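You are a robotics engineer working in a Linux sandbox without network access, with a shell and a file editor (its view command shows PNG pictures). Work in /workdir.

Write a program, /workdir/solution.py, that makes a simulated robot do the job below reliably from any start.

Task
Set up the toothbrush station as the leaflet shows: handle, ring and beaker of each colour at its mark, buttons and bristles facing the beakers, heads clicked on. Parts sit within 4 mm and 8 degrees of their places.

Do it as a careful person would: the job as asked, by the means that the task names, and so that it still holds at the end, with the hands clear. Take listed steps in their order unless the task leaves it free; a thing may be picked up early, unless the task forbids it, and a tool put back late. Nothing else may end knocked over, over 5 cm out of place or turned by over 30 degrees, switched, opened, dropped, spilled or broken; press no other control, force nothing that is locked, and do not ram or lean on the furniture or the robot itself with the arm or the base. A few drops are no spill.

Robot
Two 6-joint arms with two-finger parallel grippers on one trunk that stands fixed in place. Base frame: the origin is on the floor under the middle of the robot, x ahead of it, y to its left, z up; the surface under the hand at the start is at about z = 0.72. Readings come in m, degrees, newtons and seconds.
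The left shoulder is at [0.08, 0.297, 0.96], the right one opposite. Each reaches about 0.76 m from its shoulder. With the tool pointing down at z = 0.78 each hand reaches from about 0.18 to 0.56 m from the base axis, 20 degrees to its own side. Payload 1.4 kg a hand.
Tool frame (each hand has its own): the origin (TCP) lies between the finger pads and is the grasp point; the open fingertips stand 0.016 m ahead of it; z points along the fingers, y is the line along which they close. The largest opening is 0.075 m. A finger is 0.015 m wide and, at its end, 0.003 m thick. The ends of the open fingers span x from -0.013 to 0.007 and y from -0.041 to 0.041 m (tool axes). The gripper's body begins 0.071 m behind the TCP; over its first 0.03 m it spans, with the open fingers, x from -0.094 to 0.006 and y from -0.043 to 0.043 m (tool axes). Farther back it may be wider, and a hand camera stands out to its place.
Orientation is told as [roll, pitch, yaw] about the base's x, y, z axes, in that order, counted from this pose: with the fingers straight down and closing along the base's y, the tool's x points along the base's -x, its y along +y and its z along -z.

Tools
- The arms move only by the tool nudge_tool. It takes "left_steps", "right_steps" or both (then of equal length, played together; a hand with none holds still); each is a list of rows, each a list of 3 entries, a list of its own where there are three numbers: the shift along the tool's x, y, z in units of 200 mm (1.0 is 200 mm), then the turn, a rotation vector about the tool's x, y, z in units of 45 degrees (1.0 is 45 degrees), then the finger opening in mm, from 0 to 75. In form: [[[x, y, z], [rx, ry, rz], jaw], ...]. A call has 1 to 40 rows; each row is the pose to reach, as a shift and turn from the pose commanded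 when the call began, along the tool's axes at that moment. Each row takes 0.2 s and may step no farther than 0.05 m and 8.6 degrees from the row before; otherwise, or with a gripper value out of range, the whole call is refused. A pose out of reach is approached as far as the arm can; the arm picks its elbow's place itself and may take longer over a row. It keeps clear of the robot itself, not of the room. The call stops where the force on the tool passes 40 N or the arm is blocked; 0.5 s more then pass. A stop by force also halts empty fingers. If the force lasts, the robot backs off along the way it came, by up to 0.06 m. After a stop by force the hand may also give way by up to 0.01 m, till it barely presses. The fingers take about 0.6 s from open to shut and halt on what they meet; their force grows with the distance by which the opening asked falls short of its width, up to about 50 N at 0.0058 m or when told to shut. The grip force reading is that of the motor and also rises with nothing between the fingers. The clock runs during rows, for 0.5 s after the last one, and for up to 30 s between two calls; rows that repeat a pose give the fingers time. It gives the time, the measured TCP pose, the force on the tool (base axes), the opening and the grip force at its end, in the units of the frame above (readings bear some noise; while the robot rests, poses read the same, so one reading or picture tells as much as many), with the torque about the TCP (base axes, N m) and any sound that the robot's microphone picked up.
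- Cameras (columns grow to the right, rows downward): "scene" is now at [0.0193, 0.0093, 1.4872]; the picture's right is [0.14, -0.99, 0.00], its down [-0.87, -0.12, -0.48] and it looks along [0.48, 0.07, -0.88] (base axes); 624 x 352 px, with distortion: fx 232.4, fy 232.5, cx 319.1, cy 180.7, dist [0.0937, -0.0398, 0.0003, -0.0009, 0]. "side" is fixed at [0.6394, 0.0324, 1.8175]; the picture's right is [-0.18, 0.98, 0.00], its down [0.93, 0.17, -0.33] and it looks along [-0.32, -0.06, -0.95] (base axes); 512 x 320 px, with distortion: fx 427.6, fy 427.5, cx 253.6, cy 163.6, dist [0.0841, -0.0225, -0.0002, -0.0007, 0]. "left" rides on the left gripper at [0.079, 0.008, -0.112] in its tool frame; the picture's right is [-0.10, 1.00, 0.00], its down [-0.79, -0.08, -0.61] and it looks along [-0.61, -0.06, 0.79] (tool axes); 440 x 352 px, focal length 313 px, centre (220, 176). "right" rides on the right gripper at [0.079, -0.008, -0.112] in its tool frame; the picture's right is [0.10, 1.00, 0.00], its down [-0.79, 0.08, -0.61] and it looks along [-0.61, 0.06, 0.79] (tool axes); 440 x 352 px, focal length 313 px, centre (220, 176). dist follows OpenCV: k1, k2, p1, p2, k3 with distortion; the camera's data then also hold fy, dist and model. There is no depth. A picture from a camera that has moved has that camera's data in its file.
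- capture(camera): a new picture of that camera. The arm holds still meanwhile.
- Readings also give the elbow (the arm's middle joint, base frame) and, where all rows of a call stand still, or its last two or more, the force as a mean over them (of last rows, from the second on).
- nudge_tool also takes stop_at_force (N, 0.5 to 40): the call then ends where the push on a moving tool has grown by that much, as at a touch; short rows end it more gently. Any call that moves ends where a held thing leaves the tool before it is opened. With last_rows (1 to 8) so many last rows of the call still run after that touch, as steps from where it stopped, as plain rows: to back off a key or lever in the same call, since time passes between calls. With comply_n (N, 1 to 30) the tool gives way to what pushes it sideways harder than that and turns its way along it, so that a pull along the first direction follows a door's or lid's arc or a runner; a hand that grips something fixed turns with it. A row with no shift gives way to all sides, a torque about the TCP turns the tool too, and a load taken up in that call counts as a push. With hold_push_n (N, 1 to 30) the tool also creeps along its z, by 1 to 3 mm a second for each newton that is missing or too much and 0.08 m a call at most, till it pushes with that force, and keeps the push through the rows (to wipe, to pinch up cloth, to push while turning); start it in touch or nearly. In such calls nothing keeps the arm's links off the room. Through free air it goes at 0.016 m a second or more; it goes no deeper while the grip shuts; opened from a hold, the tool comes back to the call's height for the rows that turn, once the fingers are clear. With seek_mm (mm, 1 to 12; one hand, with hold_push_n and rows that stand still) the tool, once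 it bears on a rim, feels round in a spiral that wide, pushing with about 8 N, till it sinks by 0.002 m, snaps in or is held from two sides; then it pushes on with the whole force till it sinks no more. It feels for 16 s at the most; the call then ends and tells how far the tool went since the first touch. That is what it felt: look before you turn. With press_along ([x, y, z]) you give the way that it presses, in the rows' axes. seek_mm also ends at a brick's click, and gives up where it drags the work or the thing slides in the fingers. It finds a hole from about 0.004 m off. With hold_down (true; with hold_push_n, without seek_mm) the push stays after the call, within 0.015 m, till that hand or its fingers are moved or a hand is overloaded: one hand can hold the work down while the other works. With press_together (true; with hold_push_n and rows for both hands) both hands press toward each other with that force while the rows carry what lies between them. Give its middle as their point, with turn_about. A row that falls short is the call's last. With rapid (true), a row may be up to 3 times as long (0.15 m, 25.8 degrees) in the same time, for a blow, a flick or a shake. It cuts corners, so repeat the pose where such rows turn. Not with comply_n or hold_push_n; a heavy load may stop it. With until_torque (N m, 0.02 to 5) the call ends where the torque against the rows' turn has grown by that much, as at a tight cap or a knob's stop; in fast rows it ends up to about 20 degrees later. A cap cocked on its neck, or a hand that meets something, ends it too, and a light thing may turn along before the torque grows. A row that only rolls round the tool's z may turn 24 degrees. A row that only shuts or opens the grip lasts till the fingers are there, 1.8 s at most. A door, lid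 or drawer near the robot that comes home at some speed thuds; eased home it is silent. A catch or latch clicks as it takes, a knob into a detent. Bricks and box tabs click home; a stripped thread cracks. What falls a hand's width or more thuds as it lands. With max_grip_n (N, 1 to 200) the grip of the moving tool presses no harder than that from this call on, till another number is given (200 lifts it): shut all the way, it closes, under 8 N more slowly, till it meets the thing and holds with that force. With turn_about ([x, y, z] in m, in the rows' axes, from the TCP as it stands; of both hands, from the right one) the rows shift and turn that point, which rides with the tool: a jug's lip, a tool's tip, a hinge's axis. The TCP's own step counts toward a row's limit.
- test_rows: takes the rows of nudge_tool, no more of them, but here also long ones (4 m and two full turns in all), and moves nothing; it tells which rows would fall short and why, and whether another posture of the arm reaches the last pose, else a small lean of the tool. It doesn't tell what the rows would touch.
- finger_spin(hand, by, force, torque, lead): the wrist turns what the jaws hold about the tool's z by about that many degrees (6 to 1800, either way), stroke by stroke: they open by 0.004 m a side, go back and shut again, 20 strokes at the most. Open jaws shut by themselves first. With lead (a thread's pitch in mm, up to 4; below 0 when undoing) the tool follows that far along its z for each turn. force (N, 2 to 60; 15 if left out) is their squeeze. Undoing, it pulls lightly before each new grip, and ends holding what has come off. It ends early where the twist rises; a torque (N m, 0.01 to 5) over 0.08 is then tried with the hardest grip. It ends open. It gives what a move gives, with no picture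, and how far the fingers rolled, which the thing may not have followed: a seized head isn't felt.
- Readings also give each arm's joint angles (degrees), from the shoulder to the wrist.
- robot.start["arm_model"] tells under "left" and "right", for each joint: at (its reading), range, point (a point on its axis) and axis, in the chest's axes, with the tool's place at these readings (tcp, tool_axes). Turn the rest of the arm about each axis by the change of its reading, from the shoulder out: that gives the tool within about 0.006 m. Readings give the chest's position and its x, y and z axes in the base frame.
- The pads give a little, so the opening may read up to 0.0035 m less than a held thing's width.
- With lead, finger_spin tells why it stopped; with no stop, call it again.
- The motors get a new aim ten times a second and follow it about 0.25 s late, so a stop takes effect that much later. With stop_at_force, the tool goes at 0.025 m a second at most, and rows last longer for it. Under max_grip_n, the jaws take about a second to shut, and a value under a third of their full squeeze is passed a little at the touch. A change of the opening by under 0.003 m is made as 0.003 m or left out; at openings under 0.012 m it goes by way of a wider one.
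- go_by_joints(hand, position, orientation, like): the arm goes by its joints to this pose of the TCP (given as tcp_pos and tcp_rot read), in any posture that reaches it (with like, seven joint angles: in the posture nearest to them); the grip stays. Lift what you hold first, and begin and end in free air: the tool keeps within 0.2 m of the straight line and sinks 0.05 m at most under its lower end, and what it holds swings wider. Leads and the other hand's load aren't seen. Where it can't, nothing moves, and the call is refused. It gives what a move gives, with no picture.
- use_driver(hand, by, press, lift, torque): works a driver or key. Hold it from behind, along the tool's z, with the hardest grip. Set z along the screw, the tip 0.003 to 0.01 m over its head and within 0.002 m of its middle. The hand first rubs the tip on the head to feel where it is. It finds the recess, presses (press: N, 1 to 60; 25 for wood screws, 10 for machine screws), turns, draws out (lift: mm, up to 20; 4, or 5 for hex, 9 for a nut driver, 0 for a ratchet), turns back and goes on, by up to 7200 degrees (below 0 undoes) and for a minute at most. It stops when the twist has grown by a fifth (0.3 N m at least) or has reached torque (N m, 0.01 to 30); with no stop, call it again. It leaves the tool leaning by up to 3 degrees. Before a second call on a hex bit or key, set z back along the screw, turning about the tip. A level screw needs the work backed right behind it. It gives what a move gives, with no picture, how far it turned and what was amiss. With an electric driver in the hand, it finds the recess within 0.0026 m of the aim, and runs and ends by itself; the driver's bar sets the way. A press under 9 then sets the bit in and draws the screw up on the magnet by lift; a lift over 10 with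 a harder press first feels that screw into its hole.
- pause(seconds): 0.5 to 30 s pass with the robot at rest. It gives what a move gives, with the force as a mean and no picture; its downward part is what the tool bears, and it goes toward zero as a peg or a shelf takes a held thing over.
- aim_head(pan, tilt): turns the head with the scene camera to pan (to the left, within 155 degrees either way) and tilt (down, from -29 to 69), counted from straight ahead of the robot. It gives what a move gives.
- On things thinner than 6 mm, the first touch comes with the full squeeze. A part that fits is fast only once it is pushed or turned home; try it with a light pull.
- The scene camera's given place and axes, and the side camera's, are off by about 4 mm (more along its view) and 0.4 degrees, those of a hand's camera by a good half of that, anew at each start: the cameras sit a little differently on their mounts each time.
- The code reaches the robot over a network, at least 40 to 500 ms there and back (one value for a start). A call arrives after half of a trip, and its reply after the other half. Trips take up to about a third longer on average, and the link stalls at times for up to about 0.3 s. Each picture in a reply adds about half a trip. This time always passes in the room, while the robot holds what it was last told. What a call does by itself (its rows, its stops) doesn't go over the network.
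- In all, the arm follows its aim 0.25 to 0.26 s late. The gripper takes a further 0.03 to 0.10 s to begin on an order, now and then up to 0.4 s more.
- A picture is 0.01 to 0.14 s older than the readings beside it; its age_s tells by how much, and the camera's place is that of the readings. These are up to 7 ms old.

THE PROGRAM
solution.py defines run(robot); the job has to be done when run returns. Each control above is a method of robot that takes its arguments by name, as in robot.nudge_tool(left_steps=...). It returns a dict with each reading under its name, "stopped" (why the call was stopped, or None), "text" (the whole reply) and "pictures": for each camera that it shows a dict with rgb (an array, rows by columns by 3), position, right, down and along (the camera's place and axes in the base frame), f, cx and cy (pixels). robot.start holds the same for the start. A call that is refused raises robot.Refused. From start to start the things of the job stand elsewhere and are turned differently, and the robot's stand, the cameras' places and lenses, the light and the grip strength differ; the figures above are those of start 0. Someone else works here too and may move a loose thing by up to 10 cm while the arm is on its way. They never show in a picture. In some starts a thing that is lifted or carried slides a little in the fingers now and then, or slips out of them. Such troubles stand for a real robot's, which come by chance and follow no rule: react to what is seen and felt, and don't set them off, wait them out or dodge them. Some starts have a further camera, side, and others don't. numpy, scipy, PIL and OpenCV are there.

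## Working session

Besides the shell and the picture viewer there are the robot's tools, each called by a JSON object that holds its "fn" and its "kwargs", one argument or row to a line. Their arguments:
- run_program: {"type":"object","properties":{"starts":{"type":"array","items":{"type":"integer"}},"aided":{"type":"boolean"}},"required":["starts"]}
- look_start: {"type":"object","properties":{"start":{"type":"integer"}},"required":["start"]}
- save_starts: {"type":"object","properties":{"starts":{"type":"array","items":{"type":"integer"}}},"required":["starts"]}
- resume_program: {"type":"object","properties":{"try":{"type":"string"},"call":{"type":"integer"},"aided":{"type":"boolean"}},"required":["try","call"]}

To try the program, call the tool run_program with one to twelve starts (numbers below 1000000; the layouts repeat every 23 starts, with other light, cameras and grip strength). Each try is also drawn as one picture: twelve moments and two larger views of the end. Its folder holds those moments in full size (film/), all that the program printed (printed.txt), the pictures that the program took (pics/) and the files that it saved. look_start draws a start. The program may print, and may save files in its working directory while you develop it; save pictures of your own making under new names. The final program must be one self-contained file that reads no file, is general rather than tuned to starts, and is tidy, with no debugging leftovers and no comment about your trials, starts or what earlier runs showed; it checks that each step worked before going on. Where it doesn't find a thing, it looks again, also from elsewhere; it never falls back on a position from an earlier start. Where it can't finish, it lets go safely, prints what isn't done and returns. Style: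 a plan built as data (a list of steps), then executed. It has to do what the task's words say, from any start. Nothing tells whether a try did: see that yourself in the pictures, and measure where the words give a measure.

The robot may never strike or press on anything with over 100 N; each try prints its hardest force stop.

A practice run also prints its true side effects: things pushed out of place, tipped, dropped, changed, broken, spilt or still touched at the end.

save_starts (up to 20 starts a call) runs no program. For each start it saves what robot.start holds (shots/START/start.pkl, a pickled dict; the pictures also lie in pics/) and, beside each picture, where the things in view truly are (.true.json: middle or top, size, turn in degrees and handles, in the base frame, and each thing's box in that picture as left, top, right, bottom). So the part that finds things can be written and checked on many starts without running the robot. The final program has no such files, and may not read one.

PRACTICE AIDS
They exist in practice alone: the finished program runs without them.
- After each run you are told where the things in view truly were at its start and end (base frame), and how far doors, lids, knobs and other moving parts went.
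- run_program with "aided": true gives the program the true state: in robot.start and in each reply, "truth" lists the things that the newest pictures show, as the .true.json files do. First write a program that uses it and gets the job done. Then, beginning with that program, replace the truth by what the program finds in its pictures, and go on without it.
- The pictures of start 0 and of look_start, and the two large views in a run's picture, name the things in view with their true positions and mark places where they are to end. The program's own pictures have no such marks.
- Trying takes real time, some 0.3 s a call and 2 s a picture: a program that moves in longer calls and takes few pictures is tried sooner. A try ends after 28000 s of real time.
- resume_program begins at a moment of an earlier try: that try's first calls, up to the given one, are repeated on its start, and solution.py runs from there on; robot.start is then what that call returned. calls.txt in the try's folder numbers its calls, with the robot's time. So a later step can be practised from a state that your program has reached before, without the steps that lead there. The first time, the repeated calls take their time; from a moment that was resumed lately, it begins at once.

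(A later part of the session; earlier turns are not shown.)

```bash
cd /workdir && cat src/g_work.py
```

```text
# ---------------------------------------------------------------------------- picking

APPROACH, LETTING_GO, RING_FEELING_JAW, LOOKING_JAW = 45., 4.5, 13., 30.
TOUCH_GIVE, HEEL = .5, -1.
ROCKING, ROCKING_TORQUE = dict(ring=12, timer=30), 150


def holder_of(cell, part):
    """The body that takes a part, and the part's place on it."""
    if part.kind in ('ring', 'head'):
        return cell.part('handle', part.colour), shift(z=SHOULDER_Z if part.kind == 'ring' else COLLAR_TOP)
    return cell.base, shift(MARK_X[part.colour], RECESS_Y if part.kind == 'beaker' else POCKET_Y, SEAT_Z)


def seat_of(cell, part):
    holder, local = holder_of(cell, part)
    return holder.pose @ local


def backed_off(poses, distance):
    """Tool poses drawn back along the fingers."""
    return poses @ shift(z=-distance)


class Grasp:
    """A hand's pose on a part, and the turn about its axis with which the part is set in.

    A hand that is tilted backward takes the part with the heel of its pads, which is then lowest.
    """

    def __init__(self, part, height, tilt, yaw):
        grip = KINDS[part.kind].grip
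        across = grip.pad[0] if tilt > 0 else HEEL
        self.local = hand_pose((0, 0, height), yaw, tilt) @ shift(-across, 0, -grip.pad[1])
        self.height, self.tilt, self.yaw, self.twist = height, tilt, yaw, 0.
        self.width, self.opening, self.origin = grip.width, min(grip.width + grip.opening, OPEN), None


def landmarks(part):
    """Some points on what shows of a standing part."""
    points = part.shape.cloud[part.shape.cloud[:, 2] > part.sunk]
    return carry(upright(part.pose), points[::len(points) // 40 + 1])


def best_of(arm, paths, jaws, ignore, bonus, room, least=1., in_sight=None):
    """Of paths (rows of tool poses), the index and the merit of the roomiest one within reach.

    The points in_sight should show to the hand's camera where the path begins.
    """
    slack = arm.slack(paths).min(1)
    hope = np.minimum(slack / 2, 12) + bonus
    best = None, -np.inf
    for k in np.argsort(-hope):
        if slack[k] > 3 and hope[k] > best[1]:
            gap = arm.clearance(paths[k], jaws, ignore, floor_height=-np.inf).min()
            merit = hope[k] - 3 * max(0, room - gap) - .5 * max(0, 2.3 * room - gap)
            if in_sight is not None and gap > least:
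                merit -= 10 * ramp(arm.hidden(paths[k][0], in_sight, ignore), .15, .6)
            if gap > least and merit > best[1]:
                best = k, merit
    return best


def plan_grasp(cell, arm, part, seat):
    """The grasp that leaves the most room both where the part stands and at a seat, or None."""
    kind, start = KINDS[part.kind], upright(part.pose)
    holder, width = holder_of(cell, part)[0], kind.grip.width
    yaws = {'handle': np.array([90.]), 'head': np.arange(50., 131, 10)}.get(
        part.kind, np.arange(0., 360, 10) - heading(start))
    groups = [[k] for k in range(len(yaws))] if part.has_front else [list(range(len(yaws)))]
    ignore = (part, holder, cell.part('ring', part.colour)) if holder is not cell.base else (part,)
    whims, best = 3 * cell.whim(len(yaws)), (None, -np.inf)
    for rank, (height, tilt) in enumerate(itertools.product(kind.grip.heights, kind.grip.tilts)):
        if 12 - rank * .7 < best[1]:
            break
        grasps = [Grasp(part, height, tilt, yaw) for yaw in yaws]
        tools, opening = np.array([grasp.local for grasp in grasps]), grasps[0].opening
        taking = start @ np.stack([backed_off(tools, APPROACH), backed_off(tools, 8), tools, tools, tools,
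                                   shift(z=30) @ tools], 1)
        jaws = np.array([opening, opening, opening, (opening + width) / 2, width, width])
        setting = seat @ np.stack([tools, backed_off(tools, 25), backed_off(tools, APPROACH),
                                   shift(z=kind.rims[0] + 8) @ tools], 1)
        in_hand = carry(inverse(tools[0]), part.shape.cloud)
        if min(solid.distance(in_hand).min() for solid in arm.palm.shape.solids) < 4:
            continue
        for group in groups:
            take, first = best_of(arm, taking[group], jaws, (part,), whims[group], kind.grip.room,
                                  in_sight=landmarks(part))
            put, second = best_of(arm, setting[group], width + LETTING_GO, ignore,
                                  -abs(wrap(yaws[group] - 90)) / 40, 6, -1.5)
            if take is not None and put is not None and min(first, second) - rank * .7 > best[1]:
                grasp = grasps[group[take]]
                grasp.twist = yaws[group[put]] - grasp.yaw
                best = grasp, min(first, second) - rank * .7
    return best[0]


def pose_on(part, local):
    """A function that gives a hand's pose on a standing part, as the part's estimate improves."""
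    facing = heading(part.pose)

    def goal():
        pose = upright(part.pose) if part.kind == 'ring' else part.pose
        return (pose if part.has_front else pose @ turn(facing - heading(pose))) @ local
    return goal


def come_near(cell, arm, part, goal, jaw):
    """Brings the hand in front of its goal on a part, and makes sure that the part is there."""
    place, tray = part.pose[:3, 3], cell.trays[:part.kind in ('ring', 'head')]
    arm.travel(backed_off(goal(), APPROACH), jaw)
    if not cell.look(arm, *tray, part)[part] or np.linalg.norm(part.pose[:3, 3] - place) > 12:
        part.known = False
        raise Trouble(f'the {part.name} is no longer where it was')


def withdraw(arm, reason):
    """Draws the open hand back from a part that it cannot take."""
    arm.move(backed_off(arm.pose, APPROACH), pace=8)
    raise Trouble(reason)


def feel_height(arm, part, start, level, depths):
    """Lowers the fingertips onto a surface at level over the part's foot, which tells its height."""
    def tips():
        corners = np.concatenate([carry(finger.pose, finger.shape.corners) for finger in arm.fingers])
        return corners[:, 2].min() - part.pose[2, 3] - level + TOUCH_GIVE

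    arm.settle(start)
    above = arm.pose
    for depth in tips() + np.array(depths):
        arm.creep(arm.command_for(shift(z=-depth) @ above))
        say('   felt', round(tips(), 1), 'lag', round(arm.pose[2, 3] - above[2, 3] + depth, 1))
        if arm.pose[2, 3] > above[2, 3] - depth + 2.5:
            part.assume(arm.tool, shift(z=tips()) @ part.pose, sigmas(np.inf, np.inf, np.inf, .5))
            break
    arm.creep(arm.command_for(above), pace=3)


def come_close(cell, arm, part, goal, jaw):
    """Brings the hand from near its goal onto it. Small parts are hard to range, and so are felt."""
    if part.kind == 'ring':
        arm.move(shift(z=20) @ goal(), pace=8, jaw=RING_FEELING_JAW)
        feel_height(arm, part, shift(z=13) @ goal(), RING_HEIGHT, (4.5,))
        arm.set_jaw(max(jaw, LOOKING_JAW))
        cell.look(arm, *cell.trays[:cell.beside_tray(part)], part)
        arm.set_jaw(jaw)
    else:
        arm.settle(backed_off(goal(), 22))
    if part.kind == 'head':
        feel_height(arm, part, shift(z=2) @ goal(), 0, (4, 9))
    with arm.other.imagined(arm.other.rest):
        gap = arm.clearance(goal()[None], jaw, (part,), floor_height=-np.inf)[0]
    if gap < -.5:
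        withdraw(arm, f'there is too little room at the {part.name}')
    if part.kind == 'ring':
        arm.reach(lambda: shift(z=10) @ goal(), .8)
        arm.creep(arm.command_for(goal()), pace=2.5)
        if arm.off(goal()) > 2.5:
            arm.creep(arm.command_for(shift(z=-2.5) @ goal()))
        return
    arm.settle(goal())
    before = goal()
    cell.look(arm, part)
    if np.linalg.norm((goal() - before)[:3, 3]) > 6:
        part.known = False
        withdraw(arm, f'the {part.name} is not between the fingers')
    if arm.off(goal()) > 1.2:
        arm.reach(goal, 1.2)


def way_out(cell, ring):
    """The short shift that takes a ring farthest from its neighbours, but not to the table's brink."""
    place, cloud = ring.pose[:3, 3], cell.cloud((ring,))
    cloud = cloud[abs(cloud[:, 2] - place[2] - RING_HEIGHT) < RING_HEIGHT - 2, :2]
    ways = turn(np.arange(0, 360, 15))[:, :3, 0] * 14

    def room(points):
        to_brink = points[:, 0] - np.interp(points[:, 1], cell.brink[:, 1], cell.brink[:, 0])
        return np.minimum(cdist(points[:, :2], cloud).min(1), 2.5 * to_brink)

    return ways[np.argmax(room(place + ways / 2) + room(place + ways))]


def draw_out(cell, arm, ring):
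    """Draws a ring that is hemmed in to a free spot, with a corner of the shut fingers in its hole."""
    way = way_out(cell, ring)
    yaws, tilts, rolls = grid(np.arange(0, 360, 10), (32, 22, 14), (0, -14, 14)).T
    tools = hand_pose((0, 0, RING_HEIGHT - 3), yaws, tilts) @ turn(rolls, (1, 0, 0)) @ frame(-FINGERTIP)
    paths = upright(ring.pose) @ np.stack([backed_off(tools, APPROACH), shift(z=15) @ tools, shift(z=2) @ tools], 1)
    to_beam = cell.trunk.shape.solids[0].distance(carry(frame(way) @ paths[:, -1], arm.palm.shape.corners)).min(-1)
    bonus = tilts / 5 - abs(rolls) / 7 + np.minimum(to_beam, 20) / 2 + 3 * cell.whim(len(paths))
    best = best_of(arm, np.concatenate([paths, frame(way) @ paths], 1), np.array([LOOKING_JAW, LOOKING_JAW, 0] * 2),
                   (ring,), bonus, 3, in_sight=landmarks(ring))[0]
    if best is None:
        raise Trouble(f'there is no clear way to the {ring.name}')
    say('   draw out', yaws[best] + heading(ring.pose), tilts[best], rolls[best], way)
    goal = pose_on(ring, shift(z=2) @ tools[best])
    come_near(cell, arm, ring, goal, LOOKING_JAW)
    come_close(cell, arm, ring, goal, 0.)
    arm.creep(arm.command_for(shift(z=-3) @ arm.pose))
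    start = arm.pose
    for share in (1.1, 1.5, 2):
        arm.creep(arm.pressing(frame(share * way) @ start, -.7 * UP, FINGERTIP))
        say('   drawn', (arm.pose - start)[:3, 3], arm.force)
        if (arm.pose - start)[:3, 3] @ unit(way) > 12:
            break
    arm.creep(arm.command_for(arm.pose), pace=4)
    ring.restart(None, frame(way) @ upright(ring.pose), STANDING)
    arm.move(shift(z=12) @ arm.pose, backed_off(shift(z=12) @ arm.pose, APPROACH), pace=6)
    arm.set_jaw(LOOKING_JAW)
    cell.look(arm, cell.trays[0], ring)


def take_hold(cell, arm, part, grasp):
    """Shuts the fingers on a part."""
    goal = pose_on(part, grasp.local)
    come_near(cell, arm, part, goal, grasp.opening)
    come_close(cell, arm, part, goal, grasp.opening)
    miss = between(goal(), arm.pose)
    if arm.off(goal()) < 3.2:
        arm.set_jaw(0, max_grip_n=KINDS[part.kind].grip.squeeze)
    say('   miss', miss[3:], 'width', round(arm.width, 1), grasp.width)
    if abs(arm.width - grasp.width) > 4:
        arm.set_jaw(grasp.opening)
        part.known = False
        withdraw(arm, f'the fingers missed the {part.name}')
    in_hand = inverse(grasp.local @ motion(miss * [0, 1, 0, 1, 0, 1]))
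    sight = np.r_[0, 0, 0, unit(carry(inverse(in_hand), arm.mount[None, :3, 3])[0])]
    part.restart(arm.tool, in_hand, spread(np.array([.5 * DEG, 1.5 * DEG, .5 * DEG, .8, .2, .8]), inverse(in_hand))
                 + spread(sigmas(0, 1.5, 0, 0)) + 1.5 * np.outer(sight, sight))
    arm.held, arm.grasp, grasp.origin, part.placed = part, grasp, part.pose, False


def let_go(arm, part, jaw):
    """Opens the fingers round a part that stands on the table or a tray, and draws them back."""
    arm.held = None
    arm.set_jaw(jaw)
    part.attach(None)
    arm.move(backed_off(arm.pose, APPROACH), pace=8)


def set_down(arm, pose):
    """Lowers the held part to a pose just below it, and lets go."""
    arm.creep(arm.command_for(pose @ inverse(arm.held.local)), pace=2)
    let_go(arm, arm.held, arm.grasp.opening)


def rock_loose(arm, part, tray):
    """Lifts a part a little; if it is jammed at the tray's lip, it is rocked till it comes free."""
    start, foot = arm.pose, frame(part.pose[:3, 3])
    side = unit(start[:3, 1] * [1, 1, 0])
    axes = np.cross(UP, np.outer((1, -1), side * np.sign(side @ (foot - tray.pose)[:3, 3])))
    angles, hand = np.arange(0, ROCKING[part.kind] + 1, 3), inverse(foot) @ start
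    for stroke in range(8):
        arm.creep(arm.command_for(shift(z=7 + (stroke > 0)) @ start))
        say('   pull', arm.pull(), 'rise', (arm.pose - start)[:3, 3], 'w', arm.width)
        if arm.pull()[2] < 1.8:
            return
        arm.set_jaw(0, max_grip_n=200)
        paths = [foot @ shift(z=1 + 13 * np.sin(angles * DEG) * (part.kind == 'timer')) @ turn(angles, axis) @ hand
                 for axis in axes[:1 + (part.kind == 'timer')]]
        counts = [np.argmin(np.r_[np.minimum(arm.slack(path), arm.clearance(path, arm.width, (tray,), None, -np.inf)), 0] > 1)
                  for path in paths]
        best = np.argmax(counts)
        path = paths[best][:max(counts[best], 1)]
        say('   rock', counts)
        out, back = ([arm.pressing(pose, 1.5 * UP, part.local[:3, 3], way * ROCKING_TORQUE * axes[best])
                      for pose in path[::way]] for way in (1, -1))
        arm.creep(*out, pace=8)
        say('   out', between(foot, arm.pose @ inverse(hand)) / ([DEG] * 3 + [1] * 3), arm.pull(), arm.width)
        arm.creep(*back, pace=8)
        say('   back', between(foot, arm.pose @ inverse(hand)) / ([DEG] * 3 + [1] * 3), arm.pull(), arm.width)
    arm.creep(arm.command_for(start))
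    raise Stuck(f'the {part.name} is stuck in the tray')


def lift_off(cell, arm, part, grasp):
    """Takes hold of a part and lifts it clear of its tray."""
    kind = KINDS[part.kind]
    say('   grasp', grasp.height, grasp.tilt, grasp.yaw, grasp.twist)
    take_hold(cell, arm, part, grasp)
    tray = cell.trays[kind.hand]
    to_lip = max(abs(inverse(tray.pose) @ part.pose)[:2, 3] - TRAY_HALF)
    if part.kind in ROCKING and (abs(to_lip) < 35 or not tray.known):
        try:
            rock_loose(arm, part, tray)
        except Trouble:
            let_go(arm, part, grasp.opening)
            raise
    taken = part.local
    arm.move(shift(z=36 if kind.racked else 30) @ arm.pose, pace=6)
    say('   lifted lag', round(arm.lag, 1))
    cell.look(arm, part)
    if between(taken, part.local)[5] < -10 and cell.attempt < 4:
        set_down(arm, grasp.origin)
        raise Trouble(f'the {part.name} slid in the fingers')


def put_down(arm, pose):
    """Carries the held part to a pose on the table or a tray, and sets it down."""
    hand = pose @ inverse(arm.held.local)
    arm.other.park()
    arm.retire(shift(z=40) @ hand)
    arm.settle(shift(z=30) @ hand)
    set_down(arm, pose)


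def set_free(cell, arm, ring):
    """Moves a ring that can't be taken the way its seat needs: to a free spot, or at least a little."""
    spots = cell.trays[0].pose @ shift(np.arange(-90, 91, 6), FREE_ROW, TRAY_FLOOR - 1)
    others = cell.cloud((ring, cell.trays[0]))
    room = cdist(spots[:, :3, 3], others[others[:, 2] < TABLE + 40]).min(1)
    spot = spots[np.argmax(np.minimum(room, 36) - np.linalg.norm((spots - ring.pose)[:, :3, 3], axis=1) / 30)]
    arm.other.park()
    grasp = plan_grasp(cell, arm, ring, spot) if cell.trays[0].known else None
    if grasp is None or cell.attempt == 4:
        draw_out(cell, arm, ring)
    else:
        say('   regrasp', spot[:3, 3])
        lift_off(cell, arm, ring, grasp)
        put_down(arm, spot @ turn(grasp.twist))


def pick(cell, arm, part):
    """Takes a part from where it stands."""
    if np.linalg.norm(arm.other.pose[:2, 3] - part.pose[:2, 3]) < 260:
        arm.other.park()
    with arm.other.imagined(arm.other.rest):
        grasp = plan_grasp(cell, arm, part, seat_of(cell, part))
    if part.kind == 'ring' and (grasp is None or cell.attempt == 4):
        set_free(cell, arm, part)
        grasp = plan_grasp(cell, arm, part, seat_of(cell, part))
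    if grasp is None:
        raise Trouble(f'there is no clear grasp of the {part.name}')
    lift_off(cell, arm, part, grasp)


# ---------------------------------------------------------------------------- placing

LATTICE = np.array([(1.3 * (i + j % 2 / 2), 1.15 * j) for i in range(-3, 4) for j in range(-4, 5)])
FEELING_OFFSETS = LATTICE[np.argsort(np.linalg.norm((LATTICE - [.01, .1]) / [1, 1.5], axis=1))][:21]
SNAP_FORCES = (16, 21, 26)
SNAP_COURSE = np.r_[np.linspace(.2, 1, 16), np.ones(6), np.linspace(.9, .05, 10)]


def is_astray(cell, part):
    """If a part that was felt to go home is seen farther from its seat than a picture can err."""
    offset = inverse(seat_of(cell, part)) @ part.pose
    return (np.linalg.norm(offset[:3, 3]) > 8 or lean(offset) > 8 or part.kind == 'beaker' and offset[2, 3] > 4
            or part.has_front and abs(heading(offset)) > 15)


def watch(cell, carrier, goal, point, subjects, anew=False):
    """Sets the other hand's camera where it sees a point from the side, with the carrier at goal.

    With anew it is to look from another way than it does now. Gives the arm that is to watch:
    the carrier itself if the other finds no place.
    """
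    observer = carrier.other
    facing, now = heading(goal @ FINGERS_DOWN), unit(point - observer.camera.pose[:3, 3])

    def cost(bearing, far, elevation):
        parallax = np.degrees(np.arccos(np.clip(sight_line(bearing, elevation) @ now, -1, 1)))
        return (abs(abs(wrap(bearing - facing)) - 70) / 20 + far / 60 + abs(elevation - 28) / 25
                + 5 * anew * ramp(parallax, 32, 0))

    with carrier.imagined(goal):
        poses = observer.vantages(point + grid((-8, 8), (-8, 8), (2, 14)), (190, 220, 250, 280, 310, 350, 400),
                                  (12, 20, 28, 36, 45), cost, subjects)
    if observer.visit(poses):
        return observer
    observer.park()
    return carrier


class Placing:
    """Sets the held part into its seat, watched by the other hand."""

    def __init__(self, cell, arm):
        self.cell, self.arm, self.part, self.observer = cell, arm, arm.held, arm
        self.kind, self.holder = KINDS[self.part.kind], holder_of(cell, self.part)[0]
        self.facing = heading(seat_of(cell, self.part) @ turn(arm.grasp.twist) @ arm.grasp.local
                              @ FINGERS_DOWN)
        self.low_side, self.clear = unit(np.array(self.kind.lean, float)), self.kind.rims[0]

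    @property
    def rise(self):
        """Where the part's foot is, seen from its seat."""
        return (inverse(seat_of(self.cell, self.part)) @ self.part.pose)[:3, 3]

    def goal(self, height, offset=(0, 0), leaning=0.):
        """The hand's pose with the part so high over its seat."""
        pose, hand = seat_of(self.cell, self.part) @ shift(*offset, height), inverse(self.part.local)
        spin = 0 if self.part.has_front else self.facing - heading(pose @ hand @ FINGERS_DOWN)
        return pose @ turn(leaning, np.cross(UP, (*self.kind.lean, 0))) @ turn(spin) @ hand

    def command(self, height, offset=(0, 0), leaning=0., down=0., aside=0.):
        """The command for that pose, with the foot pressing down and toward its low side."""
        force = seat_of(self.cell, self.part)[:3, :3] @ np.r_[aside * self.low_side, -down]
        return self.arm.pressing(self.goal(height, offset, leaning), force, self.part.local[:3, 3])

    def look(self, arm):
        """Measures the part and its holder; the carrier's fingers tell where a hidden part is."""
        fingers = self.arm.fingers if arm is not self.arm and self.holder is not self.cell.base else ()
        return self.cell.look(arm, *self.cell.station(), *fingers, self.part)

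    def standoff(self):
        """A pose from which the carrier sees past the part to its seat."""
        poses = np.array([frame(-back * turn(self.facing)[:3, 0] + up * UP) @ self.goal(self.clear + 8)
                          for back in (50, 35, 20, 0) for up in ((25, 40) if may_slide(self.part) else (6, 25))])
        gaps = self.arm.clearance(poses, self.arm.width, load=(self.part.shape, self.part.local))
        return poses[np.argmax(np.minimum(np.minimum(gaps, 2 * self.arm.slack(poses)), 10))]

    def present(self, anew):
        """Sends the other hand to watch, and holds the part before its seat; gives what was seen."""
        cell, arm = self.cell, self.arm
        self.observer = watch(cell, arm, self.goal(self.clear + 8),
                              carry(seat_of(cell, self.part), self.clear * UP[None])[0],
                              (self.part, self.holder), anew)
        seen = self.look(self.observer)
        station = [seen[body] for body in cell.station()]
        if False in station and not any(station) and not anew:
            cell.base.known = False
            raise Trouble('the base is no longer where it was')
        arm.travel(self.standoff())
        return seen, self.look(arm), self.look(self.observer)

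    def approach(self):
        """Brings the part over its seat, and has both measured from two sides."""
        arm, witnesses = self.arm, self.cell.station() if self.holder is self.cell.base else [self.holder]
        looks = self.present(False)
        if self.part.kind in ('dispenser', 'timer') or self.cell.attempt:
            looks += self.present(True)
        arm.move(self.goal(self.clear + 11), pace=8)
        arm.settle(self.goal(self.clear + 6))
        looks += (self.look(arm),)
        if not any(seen[body] for seen in looks for body in witnesses):
            raise Trouble(f'the {self.holder.name} is not to be seen')
        verdicts = [seen[self.part] for seen in looks[1:]]
        if may_slide(self.part) and False in verdicts and not any(verdicts) and self.cell.attempt < 2:
            raise Trouble(f'the {self.part.name} has shifted in the fingers')

    def peck(self, rim, offset):
        """Tries to pass a rim at an offset, with the lower edge of the foot first if it is tipped."""
        arm, low_side = self.arm, self.low_side
        if low_side.any():
            behind = offset - 2.2 * low_side
            arm.creep(self.command(rim - 1, behind, 1), self.command(rim - 1.5, behind, 1, down=.7),
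                      self.command(rim - 2, offset + low_side, 1, down=1, aside=1.8),
                      self.command(rim - 4, offset + low_side, .2, down=1.3, aside=.8), pace=2)
        else:
            arm.creep(self.command(rim - 8, offset))
        say('   peck', offset, '->', self.rise, arm.force)
        return self.rise[2] < rim - 3

    def offsets(self, rim):
        """Where to try a rim, in order. A ring skids forward on the collar, so it is tried from the near side."""
        if rim > self.kind.rims[-1] or self.part.kind == 'beaker':
            return FEELING_OFFSETS[:9] * 2.3
        return (0, -.6) - FEELING_OFFSETS if self.part.kind == 'ring' else FEELING_OFFSETS

    def enter(self, rim):
        """Feels for the way past a rim. The first touch on the rim tells how high the part truly is."""
        arm, part = self.arm, self.part
        for count, offset in enumerate(self.offsets(rim)):
            above = rim + 3 + 1.5 * self.low_side.any(), offset - 2.2 * self.low_side, 1
            arm.settle(self.goal(*above))
            if count % 7 == 0 and self.look(self.observer)[part] is False and may_slide(part):
                self.look(arm)
            if np.linalg.norm(self.rise[:2] - above[1]) > .5:
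                arm.reach(lambda: self.goal(*above), .8)
            say('   above', self.rise, 'rot', between(seat_of(self.cell, part), part.pose)[:3] / DEG)
            if self.peck(rim, offset):
                return
            if count == 0 and self.holder is not self.cell.base and abs(self.rise[2] - rim) < 4:
                part.assume(self.holder, shift(z=rim - .5 - self.rise[2]) @ part.pose,
                            sigmas(np.inf, np.inf, np.inf, .6))
            arm.creep(self.command(rim + 3, offset, 1), pace=3)
        raise Trouble(f'the {part.name} does not go in')

    def lower(self):
        """Lowers the part till it bears on its seat."""
        self.arm.creep(self.command(-2), pace=2)
        for force in (2, 4, 7):
            self.arm.creep(self.command(-1, down=force), pace=4)
            say('   push', force, self.rise, between(seat_of(self.cell, self.part), self.part.pose)[:3] / DEG, self.arm.force)
            if self.rise[2] < 2:
                break
        home = abs(self.rise[2] + 1) < 3.5
        self.arm.creep(self.command(max(self.rise[2], 0) - 1), pace=5)
        if not home:
            raise Trouble(f'the {self.part.name} does not go home')

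    def snap_on(self):
        """Presses a head onto its shaft; tells if it snapped. Once on, it is not pulled back."""
        self.arm.creep(self.command(2))
        say('   down', self.rise, self.arm.force)
        if self.rise[2] < 6.5:
            raise Trouble(f'the {self.part.name} went past the shaft')
        snaps = self.cell.snaps
        for force in SNAP_FORCES:
            self.arm.dither([self.command(0, down=share * force) for share in SNAP_COURSE])
            say('   press', force, self.rise, self.arm.force)
            if self.cell.snaps > snaps:
                return True
        return self.rise[2] < 2

    def release(self, felt_home=True):
        """Lets go, looks, and tells if the part is in its place."""
        arm, part, in_base = self.arm, self.part, self.holder is self.cell.base
        arm.held, part.placed = None, True
        arm.set_jaw(arm.grasp.width + LETTING_GO + 2.5 * (part.kind != 'timer'))
        part.attach(self.holder)
        part.loosen(spread(sigmas(1, 1, .6, 1.5)))
        arm.move(backed_off(arm.pose, APPROACH), pace=6)
        seen = [self.look(self.observer)[part]]
        seen += [] if seen[0] else [self.look(arm)[part]]
        say('   left', self.rise, 'rot', between(seat_of(self.cell, part), part.pose)[:3] / DEG)
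        if in_base or not felt_home:
            part.known = any(seen) or seen.count(False) <= felt_home
            part.placed = part.known and not (any(seen) and is_astray(self.cell, part))
        if not part.placed:
            part.attach(None)
        elif in_base:
            part.assume(self.holder, seat_of(self.cell, part) @ turn(0 if part.has_front else heading(part.local)),
                        sigmas(1, 1, 1.2 if part.kind == 'beaker' else .4, .5))
        return part.placed

    def has_fallen_in(self):
        """If a part that has slipped out of the fingers right over its seat now sits in it."""
        part, rise = self.part, self.rise
        if part.kind == 'head' or np.linalg.norm(rise[:2]) > 8 or rise[2] > self.clear + 15:
            return False
        part.restart(self.holder, holder_of(self.cell, part)[1], spread(sigmas(2, 4, .6, 1)))
        part.known = True
        return self.release(felt_home=False)


def place(cell, arm, part):
    """Sets the held part into its seat."""
    placing = Placing(cell, arm)
    try:
        placing.approach()
        for rim in placing.kind.rims:
            placing.enter(rim)
        snapped = placing.snap_on() if part.kind == 'head' else placing.lower()
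    except Trouble:
        if arm.held:
            arm.move(shift(z=max(placing.clear + 15 - placing.rise[2], 15)) @ arm.pose, pace=4)
        elif placing.has_fallen_in():
            return
        raise
    if not placing.release():
        raise Trouble(f'the {part.name} does not sit in its place')
    if part.kind == 'head' and not snapped:
        print(f'Not done: the {part.name} did not snap on')
```

```bash
cd /workdir && cat src/i_plan.py && cat src/h_base.py
```

```text
# ---------------------------------------------------------------------------- the job

ATTEMPTS, ATTEMPTS_IF_STUCK = 7, 2
STAGES_TO_WAIT = {2: 1, 4: 2}
STAGES = dict(handle=2, ring=3, head=4, dispenser=5, timer=5, beaker=6)
BELOW = dict(ring='handle', head='ring')
TRAY_SPOTS = ((500, 310), (350, 310), (600, 310), (400, 420), (400, 220), (230, 310), (520, 430), (520, 200),
              (290, 400), (290, 230))

Step = collections.namedtuple('Step', 'stage title action subjects after')
Step.__doc__ = """stage is the step's number on the leaflet; after is the title of the step that it needs."""


def find_base(cell):
    """Finds the base with the head's camera, and measures it with the free hands' cameras."""
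    for pan in (0, 20, -20):
        view = cell.overview(pan)
        rough, seen = cell.base.pose, []
        for arm in cell.arms:
            if cell.base.known and not arm.held:
                seen.append(cell.measure_base(arm, (0, 45)))
                arm.park()
        cell.base.known = any(seen)
        if cell.base.known:
            view.camera.local = frame((cell.base.pose - rough)[:3, 3]) @ view.camera.local
            cell.chart(view)
            return
    raise Trouble('the base is not to be seen')


def tray_spots(cell, arm):
    return [(x, cell.base.pose[1, 3] + arm.side * y) for x, y in TRAY_SPOTS]


def find_parts(cell):
    """Looks over the trays on both sides of the base for all parts."""
    for hand, arm in enumerate(cell.arms):
        parts = cell.waiting(arm)
        if all(part.known for part in parts):
            continue
        cell.search(arm, parts, tray_spots(cell, arm), () if cell.attempt else (cell.first_view,))
        if all(part.known for part in parts if part.kind in ('handle', 'dispenser')):
            cell.measure_tray(hand)
        arm.park()
    missing = [part.name for part in cell.parts if not part.known]
    if missing and cell.attempt < 2:
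        raise Trouble(f'the {missing[0]} is not to be seen')


def find_again(cell, arm, part, place):
    """Looks for a part round the place where it was last seen, then all over its tray."""
    spots = [place[:2] + offset for offset in ((0, 0), (-70, 0), (70, 0))]
    arm.other.park()
    return cell.search(arm, [part], spots + tray_spots(cell, arm))


def take_stock(cell, arm):
    """Looks over the parts that wait for a hand, and finds those that have been moved meanwhile."""
    parts = [part for part in cell.waiting(arm) if part.known]
    places = np.array([part.pose[:3, 3] for part in parts])
    if not parts or not cell.view_from_above(arm, (places.min(0) + places.max(0)) / 2 + 30 * UP):
        return
    cell.look(arm, cell.trays[cell.arms.index(arm)])
    view = cell.view
    gone = {part: part.pose for part in parts if cell.is_gone(view, part)}
    for part in gone:
        say('   gone', part.name, part.pose[:3, 3])
        part.known = False
    view.bodies, view.maps = cell.bodies(), {}
    for part in [part for part in gone if not cell.detect(view, part)]:
        if not find_again(cell, arm, part, gone[part][:3, 3]):
            part.restart(None, gone[part], STANDING)
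            part.known = True


def set_up_base(cell):
    if not cell.base.known:
        find_base(cell)
    if not any(part.placed for part in cell.parts):
        arrange_base(cell)


def install(cell, part):
    """Brings a part to its seat, from whatever state an earlier attempt has left."""
    arm = cell.arms[KINDS[part.kind].hand]
    below = BELOW.get(part.kind)
    if below and not cell.part(below, part.colour).placed:
        raise Trouble(f'its {below} is not in place')
    if not cell.base.known:
        set_up_base(cell)
    if arm.held is not part:
        if not part.known and not find_again(cell, arm, part, part.pose[:3, 3]):
            raise Trouble(f'the {part.name} is not to be seen')
        take_stock(cell, arm)
        pick(cell, arm, part)
    place(cell, arm, part)


def clear_hands(cell):
    for arm in cell.arms:
        arm.park()


def make_plan(cell):
    """The leaflet's steps: base, handles, rings, heads, dispensers and timer, beakers."""
    plan = [Step(0, 'find the base', find_base, (), None),
            Step(0, 'find the parts', find_parts, (), 'find the base'),
            Step(1, 'turn the base to the front', set_up_base, (), 'find the parts')]
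    for part in cell.parts:
        after = f'set in the {part.colour} {BELOW[part.kind]}' if part.kind in BELOW else plan[2].title
        plan.append(Step(STAGES[part.kind], f'set in the {part.name}', install, (part,), after))
    return plan + [Step(np.inf, 'clear the hands', clear_hands, (), None)]


def carry_out(cell, plan):
    """Does the steps in their order. A step that fails is tried again, each time a little differently.

    If its part can't be taken, the rest of its stage goes first, and later the next stage too,
    since their parts may be in its way.
    """
    queue = [(step, 0) for step in plan]
    while queue:
        titles = [step.title for step, _ in queue]
        step, cell.attempt = queue.pop([step.after in titles for step, _ in queue].index(False))
        say('==', step.title, cell.attempt, f'{cell.time:.0f}s')
        try:
            step.action(cell, *step.subjects)
        except (Trouble, cell.robot.Refused) as trouble:
            say('!', step.title, str(trouble), f'#{cell.robot.n}')
            loaded = [arm for arm in cell.arms if arm.held]
            if cell.attempt + 1 < (ATTEMPTS_IF_STUCK if isinstance(trouble, Stuck) else ATTEMPTS):
                wait = 0 if loaded else STAGES_TO_WAIT.get(cell.attempt, 0)
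                ahead = sum(other.stage < step.stage + wait for other, _ in queue) if wait else 0
                queue.insert(ahead, (step, cell.attempt + 1))
                continue
            print(f'Not done: {step.title} ({trouble})')
            for arm in loaded:
                with contextlib.suppress(Trouble, cell.robot.Refused):
                    put_down(arm, arm.grasp.origin)


def run(robot):
    cell = Cell(robot)
    carry_out(cell, make_plan(cell))
# ---------------------------------------------------------------------------- moving the base

BASE_WEIGHT = 12.
BASE_RIM = np.r_[grid(np.linspace(-1, 1, 13), (-1, 1), (0,)),
                 grid((-1, 1), np.linspace(-1, 1, 5), (0,))] * np.r_[BASE_HALF, 0]

BLOCK_DEPTH = BASE_HALF[1] - BLOCK_FRONT

BaseGrip = collections.namedtuple('BaseGrip', 'local width lift borne point')
BaseGrip.__doc__ = """The hand lifts the base by lift or else draws it, and bears a share of its weight at a point."""
BASE_GRIPS = (
    [BaseGrip(hand_pose((0, POCKET_Y, 35), yaw, tilt), BLOCK_DEPTH, 12, 1., (0, 8, 14))
     for tilt in (10, 0, 22, -12, 34) for yaw in (0, 180)]
    + [BaseGrip(hand_pose((x, POCKET_Y, 22), yaw, tilt) @ frame(-FINGERTIP), BLOCK_DEPTH, 0, .3, (x, 20, 14))
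       for x in (-60, 60, -120, 120) for tilt in (15, 35, 55) for yaw in (0, 180)]
    + [BaseGrip(hand_pose((x, RECESS_Y, SEAT_Z), yaw, tilt) @ frame(-FINGERTIP), 24, 0, -.2, (0, 8, 14))
       for x in (0, -74, 74) for tilt in (20, 35, 50) for yaw in (90, 270)])


def on_table(places):
    """Poses of the base from rows of x, y and heading."""
    return shift(places[..., 0], places[..., 1], TABLE) @ turn(places[..., 2])


def comfort(cell, poses):
    """For poses of the base, how far the arms stay from their limits; far off they are softer."""
    worst = np.full(len(poses), 20.)
    for part in cell.parts:
        if abs(MARK_X[part.colour]) < 50:
            continue
        kind, (holder, seat) = KINDS[part.kind], holder_of(cell, part)
        seat = seat if holder is cell.base else holder_of(cell, holder)[1] @ seat
        yaws = (90,) if part.kind in ('handle', 'dispenser') else (70, 90, 110)
        tools = np.array([Grasp(part, kind.grip.heights[0], tilt, yaw).local
                          for tilt in kind.grip.tilts[:4] for yaw in yaws])
        tools, arm = poses[:, None] @ seat @ shift(z=kind.rims[0]) @ tools, cell.arms[kind.hand]
        gaps = cell.trunk.shape.solids[0].distance(carry(tools, arm.palm.shape.corners[::3])).min(-1)
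        worst = np.minimum(worst, np.minimum(joint_slack(arm.side, tools), gaps / 2).max(1))
    return worst - 12 * ramp(poses[:, 0, 3], 460, 560) - abs(wrap(heading(poses) + 90)) / 2


def base_route(cell):
    """Poses that lead the base to where both arms reach all seats; none if it is there already."""
    start = np.r_[cell.base.pose[:2, 3], heading(cell.base.pose)]

    def room(places):
        return cell.room_at(carry(on_table(places), BASE_RIM)).min(-1)

    goals = grid(np.arange(340, 570, 10), np.arange(-180, 181, 10), np.arange(-125, -54, 5))
    brink = np.median(cell.brink[:, 0])
    goals = goals[(room(goals) > 9) & (carry(on_table(goals), BASE_RIM)[..., 0].min(-1) > brink + 10)]
    ease = comfort(cell, on_table(np.r_[goals, [start]]))
    if ease[-1] >= min(ease.max() - 3, 12):
        return []
    goal = goals[np.argmax(ease[:-1] + np.minimum(room(goals), 25) / 8
                           - np.linalg.norm(goals[:, :2] - start[:2], axis=1) / 200)]
    best = None, np.inf
    short = wrap(goal[2] - start[2])
    for swing in (short, short - 360 * np.sign(short)):
        end = np.r_[goal[:2], start[2] + swing]
        for via in [None, *grid(np.arange(max(330, brink + 80), 510, 15), goal[1] + np.arange(-45, 46, 5))]:
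            keys = np.array([start, end] if via is None else
                            [start, np.r_[via, start[2]], np.r_[via, end[2]], end])
            along = np.r_[0, np.cumsum(np.linalg.norm(np.diff(keys, axis=0) * [1, 1, 2], axis=1))]
            steps = np.linspace(0, along[-1], int(along[-1] / 6) + 2)
            places = np.stack([np.interp(steps, along, column) for column in keys.T], 1)
            wanted = np.minimum(room(start) + steps / 5, 9)
            cost = along[-1] + 40 * (wanted - room(places)).max(initial=0) + places[:, 0].mean() / 2
            if cost < best[1]:
                best = on_table(places), cost
    return best[0]


def choose_base_grip(cell, route):
    """The arm and the grip that take the base farthest along a route, and how far that is."""
    best = None, 1
    for arm, (rank, grip) in itertools.product(cell.arms, enumerate(BASE_GRIPS)):
        tools = np.r_[[backed_off(route[0] @ grip.local, APPROACH)], shift(z=grip.lift) @ route @ grip.local]
        slack = arm.slack(tools)
        count = np.argmin(np.r_[slack, 0] > 6) - 1
        merit = count * (1 if grip.lift else .2) + min(slack[:count + 2].min(), 25) / 10 - rank / 20
        if arm.held or count < 3 or merit < best[1]:
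            continue
        with arm.other.imagined(arm.other.rest):
            gaps = arm.clearance(tools[:count + 1:2], grip.width + 26, (cell.base,), floor_height=-np.inf)
        if gaps.min() > 8:
            best = (arm, grip, count), merit
    if best[0] is None:
        raise Trouble('there is no clear grip on the base')
    return best[0]


def lead_base(arm, base, grip, route):
    """Leads the gripped base along a route, and sets it down at the end."""
    base.attach(arm.tool)
    arm.held, arm.grasp = base, grip
    hand, point = inverse(base.local), carry(base.local, np.array([grip.point], float))[0]
    raised = [arm.pressing(shift(z=grip.lift) @ pose @ hand, grip.borne * BASE_WEIGHT * UP, point) for pose in route]
    arm.follow(line(arm.command, raised[0], 5) + raised[1:] + raised[-1:] * 2)
    say('   carried', base.pose[:3, 3], heading(base.pose), lean(base.pose), arm.width)
    lag = frame((route[-1] - base.pose)[:3, 3] * [1, 1, 0])
    arm.creep(arm.command_for(lag @ route[-1] @ hand), pace=3)
    arm.creep(arm.command_for(shift(z=TABLE - base.pose[2, 3]) @ upright(base.pose) @ hand), pace=3)
    say('   set', base.pose[:3, 3], heading(base.pose), lean(base.pose))
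    arm.held = None
    base.restart(None, shift(*base.pose[:2, 3], TABLE) @ turn(heading(base.pose)), spread(sigmas(.7, 3, 6, 2)))


def move_base(cell, route):
    """Carries the base by its block, or draws it by a wall, along as much of a route as it can."""
    base = cell.base
    arm, grip, count = choose_base_grip(cell, route)
    say('   base grip', arm.name, grip.width, [k for k, g in enumerate(BASE_GRIPS) if g is grip], count, len(route), route[count - 1][:2, 3], heading(route[count - 1]))
    arm.other.park()
    arm.travel(backed_off(base.pose @ grip.local, APPROACH), grip.width + 26)
    if not cell.look(arm)[base] or np.linalg.norm(base.pose[:3, 3] - route[0][:3, 3]) > 15:
        base.known = False
        raise Trouble('the base is no longer where it was')
    arm.move(backed_off(base.pose @ grip.local, 25), pace=8)
    for _ in range(2):
        arm.settle(base.pose @ grip.local)
    arm.set_jaw(0, max_grip_n=200)
    say('   width', arm.width)
    if abs(arm.width - grip.width) < 5:
        try:
            lead_base(arm, base, grip, route[:count])
        except Trouble as slip:
            withdraw(arm, str(slip))
    arm.set_jaw(grip.width + 20)
    arm.move(backed_off(arm.pose, APPROACH + 25), pace=8)
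    if not cell.measure_base(arm, (0,)):
        base.known = False
        raise Trouble('the base is not where it was set down')


def arrange_base(cell):
    """Turns the base to face the robot, within easy reach of both arms."""
    for _ in range(8):
        route = base_route(cell)
        if not len(route):
            return
        move_base(cell, route)
    raise Trouble('the base does not come within reach')
```

```bash
cd /workdir && cat src/e_arm.py
```

```text
# ---------------------------------------------------------------------------- arms

OPEN = 75.
JOINT_FRICTION = np.array([.2, .3, -.28, .18, .24, .22]) * DEG
JOINT_STIFFNESS = np.array([80e3, 80e3, 80e3, 10e3, 10e3, 10e3])
DITHER = (2.5, -2.2, 1.9, -1.6, 1.3, -1., .7, -.4, 0., 0.)
LINK_RADIUS, HAND_GAP = 42., 58.
CLUTTER_TOP = TABLE + 25
CAMERA_DIP = 52.4


class Trouble(Exception):
    """Something did not go as planned."""


class Stuck(Trouble):
    """A part does not come free with a fair pull."""


def line(start, end, pace):
    """Poses after start up to end, pace mm apart at the most."""
    way = between(start, end)
    count = int(max(np.linalg.norm(way[3:]) / pace, np.linalg.norm(way[:3]) / (pace * .2 * DEG))) + 1
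    return list(start @ motion(np.outer(np.arange(1, count + 1) / count, way)))


def sight_line(bearing, elevation):
    """The way that a camera looks, from its bearing and its elevation over what it looks at."""
    return (turn(bearing) @ turn(elevation, (0, 1, 0)))[..., :3, 0]


def link_points(side, tool):
    """Points along the upper arm, the forearm and the wrist."""
    joints = solve_arm(side, tool)[1]
    shares = np.linspace(0, 1, 7)[:, None]
    return np.concatenate([joints[..., k:k + 1, :] * (1 - shares) + joints[..., k + 1:k + 2, :] * shares
                           for k in (1, 2, 3)], -2)


class Arm:
    """One arm with its gripper and camera. Poses given to it are true poses in the room."""

    def __init__(self, cell, name):
        self.cell, self.name, self.side = cell, name, 1 if name == 'left' else -1
        self.mount, start = camera_mount(self.side), cell.robot.start
        self.bias = np.zeros(3)
        self.command = self.reading_in(start)
        self.tool = Tool(cell.belief, self.side, self.command)
        self.camera = Body(cell.belief, self.tool, self.mount, sigmas(.25, .25, 1.4, 3.))
        self.fingers = [Fixture(cell.belief, self.tool, np.eye(4), finger_shape(side), 'finger')
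                        for side in (1, -1)]
        self.palm = Fixture(cell.belief, self.tool, np.eye(4), palm_shape(self.side), 'palm')
        self.white, self.balanced = WHITE, False
        self.rest = hand_pose((330, 400 * self.side, 1030), 10 * self.side, 25)
        self.jaw, self.held, self.grasp = OPEN, None, None
        self.take(start)

    @property
    def pose(self):
        return self.tool.pose

    @property
    def other(self):
        return self.cell.arms[self.cell.arms[0] is self]

    @property
    def lag(self):
        """How far the hand trails its command."""
        return np.linalg.norm(between(self.tool.reading, self.command)[3:])

    def reading_in(self, reply):
        axes = Rotation.from_euler('xyz', reply[f'{self.name}_tcp_rot'], degrees=True).as_matrix()
        return frame(np.array(reply[f'{self.name}_tcp_pos']) * 1000 + self.bias, axes) @ FINGERS_DOWN

    def take(self, reply):
        self.tool.read(self.reading_in(reply))
        self.width = reply[f'{self.name}_width'] * 1000
        self.force = np.array(reply[f'{self.name}_contact_force'])
        for finger, side in zip(self.fingers, (1, -1)):
            finger.local = shift(0, side * self.width / 2)

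    def capture(self):
        picture = self.cell.robot.capture(camera=self.name)['pictures'][self.name]
        reading = picture_pose(picture) @ inverse(self.mount)
        self.bias += .3 * np.clip(reading[:3, 3] - self.tool.reading[:3, 3], -1, 1)
        self.tool.read(reading)
        return View(picture, self.camera, self.white, self.cell.bodies())

    # -- moving

    def follow(self, commands, jaw=None, **options):
        """Runs through commanded poses, one row each; gives the reply of the last call."""
        self.jaw = self.jaw if jaw is None else float(np.clip(jaw, 0, OPEN))
        for first in range(0, len(commands), 40):
            ways = [between(self.command, pose) for pose in commands[first:first + 40]]
            rows = [[(way[3:] / 200).tolist(), (way[:3] / DEG / 45).tolist(), self.jaw] for way in ways]
            reply = self.cell.call('nudge_tool', **{f'{self.name}_steps': rows}, **options)
            self.command = commands[first + len(rows) - 1]
            if reply['stopped'] or 'out of reach' in reply['text'] and self.lag > 4:
                self.command = self.tool.reading
                break
        if self.held and self.width < self.grasp.width - 6:
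            part, self.held = self.held, None
            part.attach(None)
            part.known = False
            raise Trouble(f'the {part.name} slipped out of the fingers')
        return reply

    def command_for(self, pose):
        return self.tool.reading_for(pose)

    def move(self, *poses, pace=10., jaw=None, **options):
        """Goes along straight lines through the poses, coming to rest at each."""
        commands = [self.command]
        for pose in poses:
            legs = line(commands[-1], self.command_for(pose), pace)
            ease = line(([commands[-1]] + legs)[-2], legs[-1], pace / 2.5)
            commands += legs[:-1] + ease + [legs[-1]]
        return self.follow(commands[1:], jaw, **options)

    def bent(self, command, angles):
        """The command with the joints turned on by these angles."""
        _, points, axes = solve_arm(self.side, command)
        for joint in (frame(points, rotation(axes * angles[:, None])) @ frame(-points))[::-1]:
            command = joint @ command
        return command

    def pressing(self, pose, force, point, torque=(0, 0, 0)):
        """The command for pressing with a force at a point of the tool: the soft joints give."""
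        command = self.command_for(pose)
        _, points, axes = solve_arm(self.side, command)
        torques = dot(np.cross(carry(command, np.array([point], float)) - points, force) + torque, axes)
        return self.bent(command, torques / JOINT_STIFFNESS)

    def pull(self):
        """The force with which the hand pulls, from how far its joints have given."""
        _, points, axes = solve_arm(self.side, self.tool.reading)
        given = np.c_[axes, np.cross(points - self.tool.reading[:3, 3], axes)]
        way = np.kron(np.eye(2), self.tool.reading[:3, :3]) @ between(self.tool.reading, self.command)
        return np.linalg.solve(given.T @ (given / JOINT_STIFFNESS[:, None]), way)[3:]

    def dither(self, commands, fade=DITHER[-5:]):
        """Runs through commands with a shake that keeps the joints free, and fades at the end."""
        sizes = [1.2 * (-1) ** k for k in range(len(commands))] + list(fade)
        shaken = [self.bent(command, size * JOINT_FRICTION)
                  for command, size in zip(commands + commands[-1:] * len(fade), sizes)]
        if 'the other arm' in self.follow(shaken)['text']:
            self.other.park()
            self.follow(line(self.command, shaken[0], 5) + shaken)

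    def creep(self, *stops, pace=1.5):
        """Goes slowly through commanded poses."""
        stops = (self.command, *stops)
        self.dither([pose for start, end in zip(stops, stops[1:]) for pose in line(start, end, pace)])

    def settle(self, pose):
        """Comes to rest at a nearby pose in free air; later rows make up for what it misses by."""
        self.dither(line(self.command, self.command_for(pose), 8), DITHER)
        trailing = between(self.command, self.tool.reading)
        self.command = self.command @ motion(trailing * np.clip(self.lag / 2, .5, .9))

    def reach(self, goal, within):
        """Settles at the pose that the function goal gives, again if it is missed by more than within."""
        for _ in range(3):
            self.settle(goal())
            if self.off(goal()) < within:
                break

    def off(self, pose):
        """How far the hand is from a pose."""
        return np.linalg.norm(between(self.pose, pose)[3:])

    def set_jaw(self, jaw, **options):
        self.follow([self.command], jaw, **options)

    # -- keeping clear

    @contextlib.contextmanager
    def imagined(self, pose):
        """Lets the other arm plan as if this hand were at pose."""
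        self.tool.pose, before = pose, self.tool.pose
        try:
            yield
        finally:
            self.tool.pose = before

    def outline(self):
        """Points all over the gripper, in the tool's axes."""
        return np.concatenate([carry(body.local, body.shape.cloud[::12]) for body in (self.palm, *self.fingers)])

    def clearance(self, poses, jaw, ignore=(), load=None, floor_height=CLUTTER_TOP):
        """For each pose, the gap between the hand (with a load: shape, pose in the hand) and the room."""
        shapes = [(self.palm.shape, np.eye(4))] + [(finger.shape, shift(0, side * jaw / 2))
                                                   for finger, side in zip(self.fingers, (1, -1))]
        shapes += [load] if load else []
        cloud = self.cell.cloud((self.palm, *self.fingers, self.held, *ignore))
        links, other_links = link_points(self.side, poses), link_points(-self.side, self.other.pose)
        hand, other_hand = carry(poses, self.outline()), carry(self.other.pose, self.other.outline())
        gaps = np.minimum.reduce([
            cdist(own.reshape(-1, 3), others).reshape(len(poses), -1).min(1) - margin
            for own, others, margin in ((links, other_links, 2 * LINK_RADIUS + 15), (hand, other_hand, HAND_GAP),
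                                        (links, other_hand, LINK_RADIUS + 15), (hand, other_links, LINK_RADIUS + 15))])
        gaps = np.minimum(gaps, 60.)
        readings = self.tool.reading_for(poses)
        for shape, local in shapes:
            corners, as_read = (carry(these @ local, shape.corners) for these in (poses, readings))
            floor = CLUTTER_TOP if shape is self.palm.shape else floor_height
            gaps = np.minimum.reduce([gaps, corners[..., 2].min(1) - floor,
                                      *(3 * solid.distance(np.concatenate([corners, as_read], 1)).min(1)
                                        for solid in self.cell.trunk.shape.solids)])
            for k, back in enumerate(inverse(poses @ local)):
                points = carry(back, cloud)
                points = points[((points > shape.low - gaps[k]) & (points < shape.high + gaps[k])).all(1)]
                gaps[k] = min(gaps[k], *(solid.distance(points).min(initial=np.inf) for solid in shape.solids))
        return gaps

    def slack(self, poses):
        return joint_slack(self.side, self.tool.reading_for(poses))

    def route(self, goal, jaw):
        """The poses to pass on the clearest way to the goal, and by how much it lacks room."""
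        start, load = self.pose, (self.held.shape, self.held.local) if self.held else None
        end_gaps = self.clearance(np.array([start, goal]), jaw, load=load)
        inward = unit((2 * SHOULDER * [1, self.side, 0] - goal[:3, 3] - start[:3, 3]) * [1, 1, 0])
        swing, best = heading(goal @ FINGERS_DOWN) - heading(start @ FINGERS_DOWN), (None, np.inf)
        for dip, height, pull in itertools.product((0, -120), (0, 850, 890, 930, 970, 1010, 1060),
                                                   (0, 60 * inward, (60, 0, 0), (-50, 0, 0))):
            if dip and best[1] <= 15:
                break
            raised = [frame(pull + UP * max(least, height - pose[2, 3])) @ pose
                      for pose, least in ((start, dip), (goal, 0))]
            halfway = frame((raised[0] + raised[1])[:3, 3] / 2, (turn(swing / 2) @ start)[:3, :3])
            stops = [raised[0], halfway, raised[1]] if abs(swing) > 150 else raised
            stops = [pose for pose in stops if not (np.allclose(pose, start) or np.allclose(pose, goal))] + [goal]
            poses = np.array([pose for a, b in zip([start] + stops, stops) for pose in line(a, b, 16)])
            if self.slack(poses)[1:].min(initial=9) < min(0, self.slack(start)):
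                continue
            wanted = np.minimum.reduce([
                np.minimum(gap + .2 * np.linalg.norm(poses[:, :3, 3] - end[:3, 3], axis=1) - 3, 25)
                for gap, end in zip(end_gaps, (start, goal))])
            lack = (wanted - self.clearance(poses, jaw, load=load)).max()
            if lack < best[1]:
                best = stops, lack
            if lack <= 0:
                break
        return best

    def travel(self, goal, jaw=None):
        """Goes to a pose in free air, around everything that is known; close by the robot, slowly."""
        widest = self.width if self.held else max(self.width, self.jaw if jaw is None else jaw)
        for pace in (22 if self.held else 32, 6):
            stops, lack = self.route(goal, widest)
            if lack > 8:
                self.other.park()
                stops, lack = self.route(goal, widest)
            if lack > 15:
                raise Trouble(f'the {self.name} hand has no clear way')
            if 'would meet' not in self.move(*stops, pace=pace, jaw=jaw)['text'] or self.off(goal) < 20:
                break
        if 7 < self.off(goal) < 30:
            self.settle(goal)
        if self.off(goal) > 20:
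            self.command = self.tool.reading
            self.other.park()
            raise Trouble(f'the {self.name} hand fell short of its goal')

    def retire(self, goal):
        """Goes to a pose high up by the clearest way that there is."""
        if self.off(goal) > 30:
            self.move(*(self.route(goal, self.width)[0] or [goal]), pace=22 if self.held else 32)

    def park(self):
        self.retire(frame(self.rest[:3, 3], self.pose[:3, :3]) if self.held else self.rest)

    def hidden(self, pose, points, subjects):
        """The share of the points that things other than the subjects hide, with the hand at pose."""
        eye, own = (pose @ self.mount)[:3, 3], (self.palm, *self.fingers, *subjects)
        room = {body: body.pose for body in (self.cell.trunk, *self.cell.bodies()) if body not in own}
        return np.mean(first_hits(eye, unit(points - eye), room)[2] < np.linalg.norm(points - eye, axis=1))

    def vantages(self, points, distances, elevations, cost, subjects=()):
        """A few different hand poses from which the camera has the points in sight, the cheapest first.

        cost takes the camera's bearings, distances and elevations. The points come to lie off the
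        camera's axis, clear of the fingers; the subjects may hide them.
        """
        bearing, distance, elevation, skew = grid(np.arange(-128, 129, 8), distances, elevations,
                                                  (0, -18, 18)).T
        sight = sight_line(bearing, elevation)
        eyes = points.mean(0) - distance[:, None] * sight
        poses = hand_pose((0, 0, 0), bearing, CAMERA_DIP - elevation + 10)
        poses = poses @ turn(skew, self.mount[:3, 1])
        poses[:, :3, 3] = eyes - poses[:, :3, :3] @ self.mount[:3, 3]
        slack = self.slack(poses)
        apart = cdist(poses[:, :3, 3], carry(self.other.pose, self.other.outline())).min(1)
        costs = cost(bearing, distance, elevation) + ramp(slack, 20, 0) + abs(skew) / 25
        costs += self.cell.whim(len(costs))
        usable = np.nonzero((slack > 5) & (apart > HAND_GAP))[0]
        links, found = link_points(-self.side, self.other.pose), []
        for k in usable[np.argsort(costs[usable])]:
            if any(np.linalg.norm(eyes[k] - eyes[other]) < 60 for other in found):
                continue
            ray = eyes[k] + np.outer(np.linspace(0, distance[k], 12), sight[k])
            if (self.hidden(poses[k], points, subjects) < .3 and cdist(ray, links).min() > LINK_RADIUS
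                    and self.clearance(poses[k:k + 1], self.width)[0] > 20):
                found.append(k)
                if len(found) == 3:
                    break
        say('   vantage', *(f'[{bearing[k]:.0f} {distance[k]:.0f} {elevation[k]:.0f} {skew[k]:.0f}]' for k in found))
        return poses[found]

    def visit(self, poses):
        """Goes, with open fingers, to the first of the poses that it can get to; tells if there was one."""
        for pose in poses:
            with contextlib.suppress(Trouble):
                self.travel(pose, OPEN)
                return True
        return False
```

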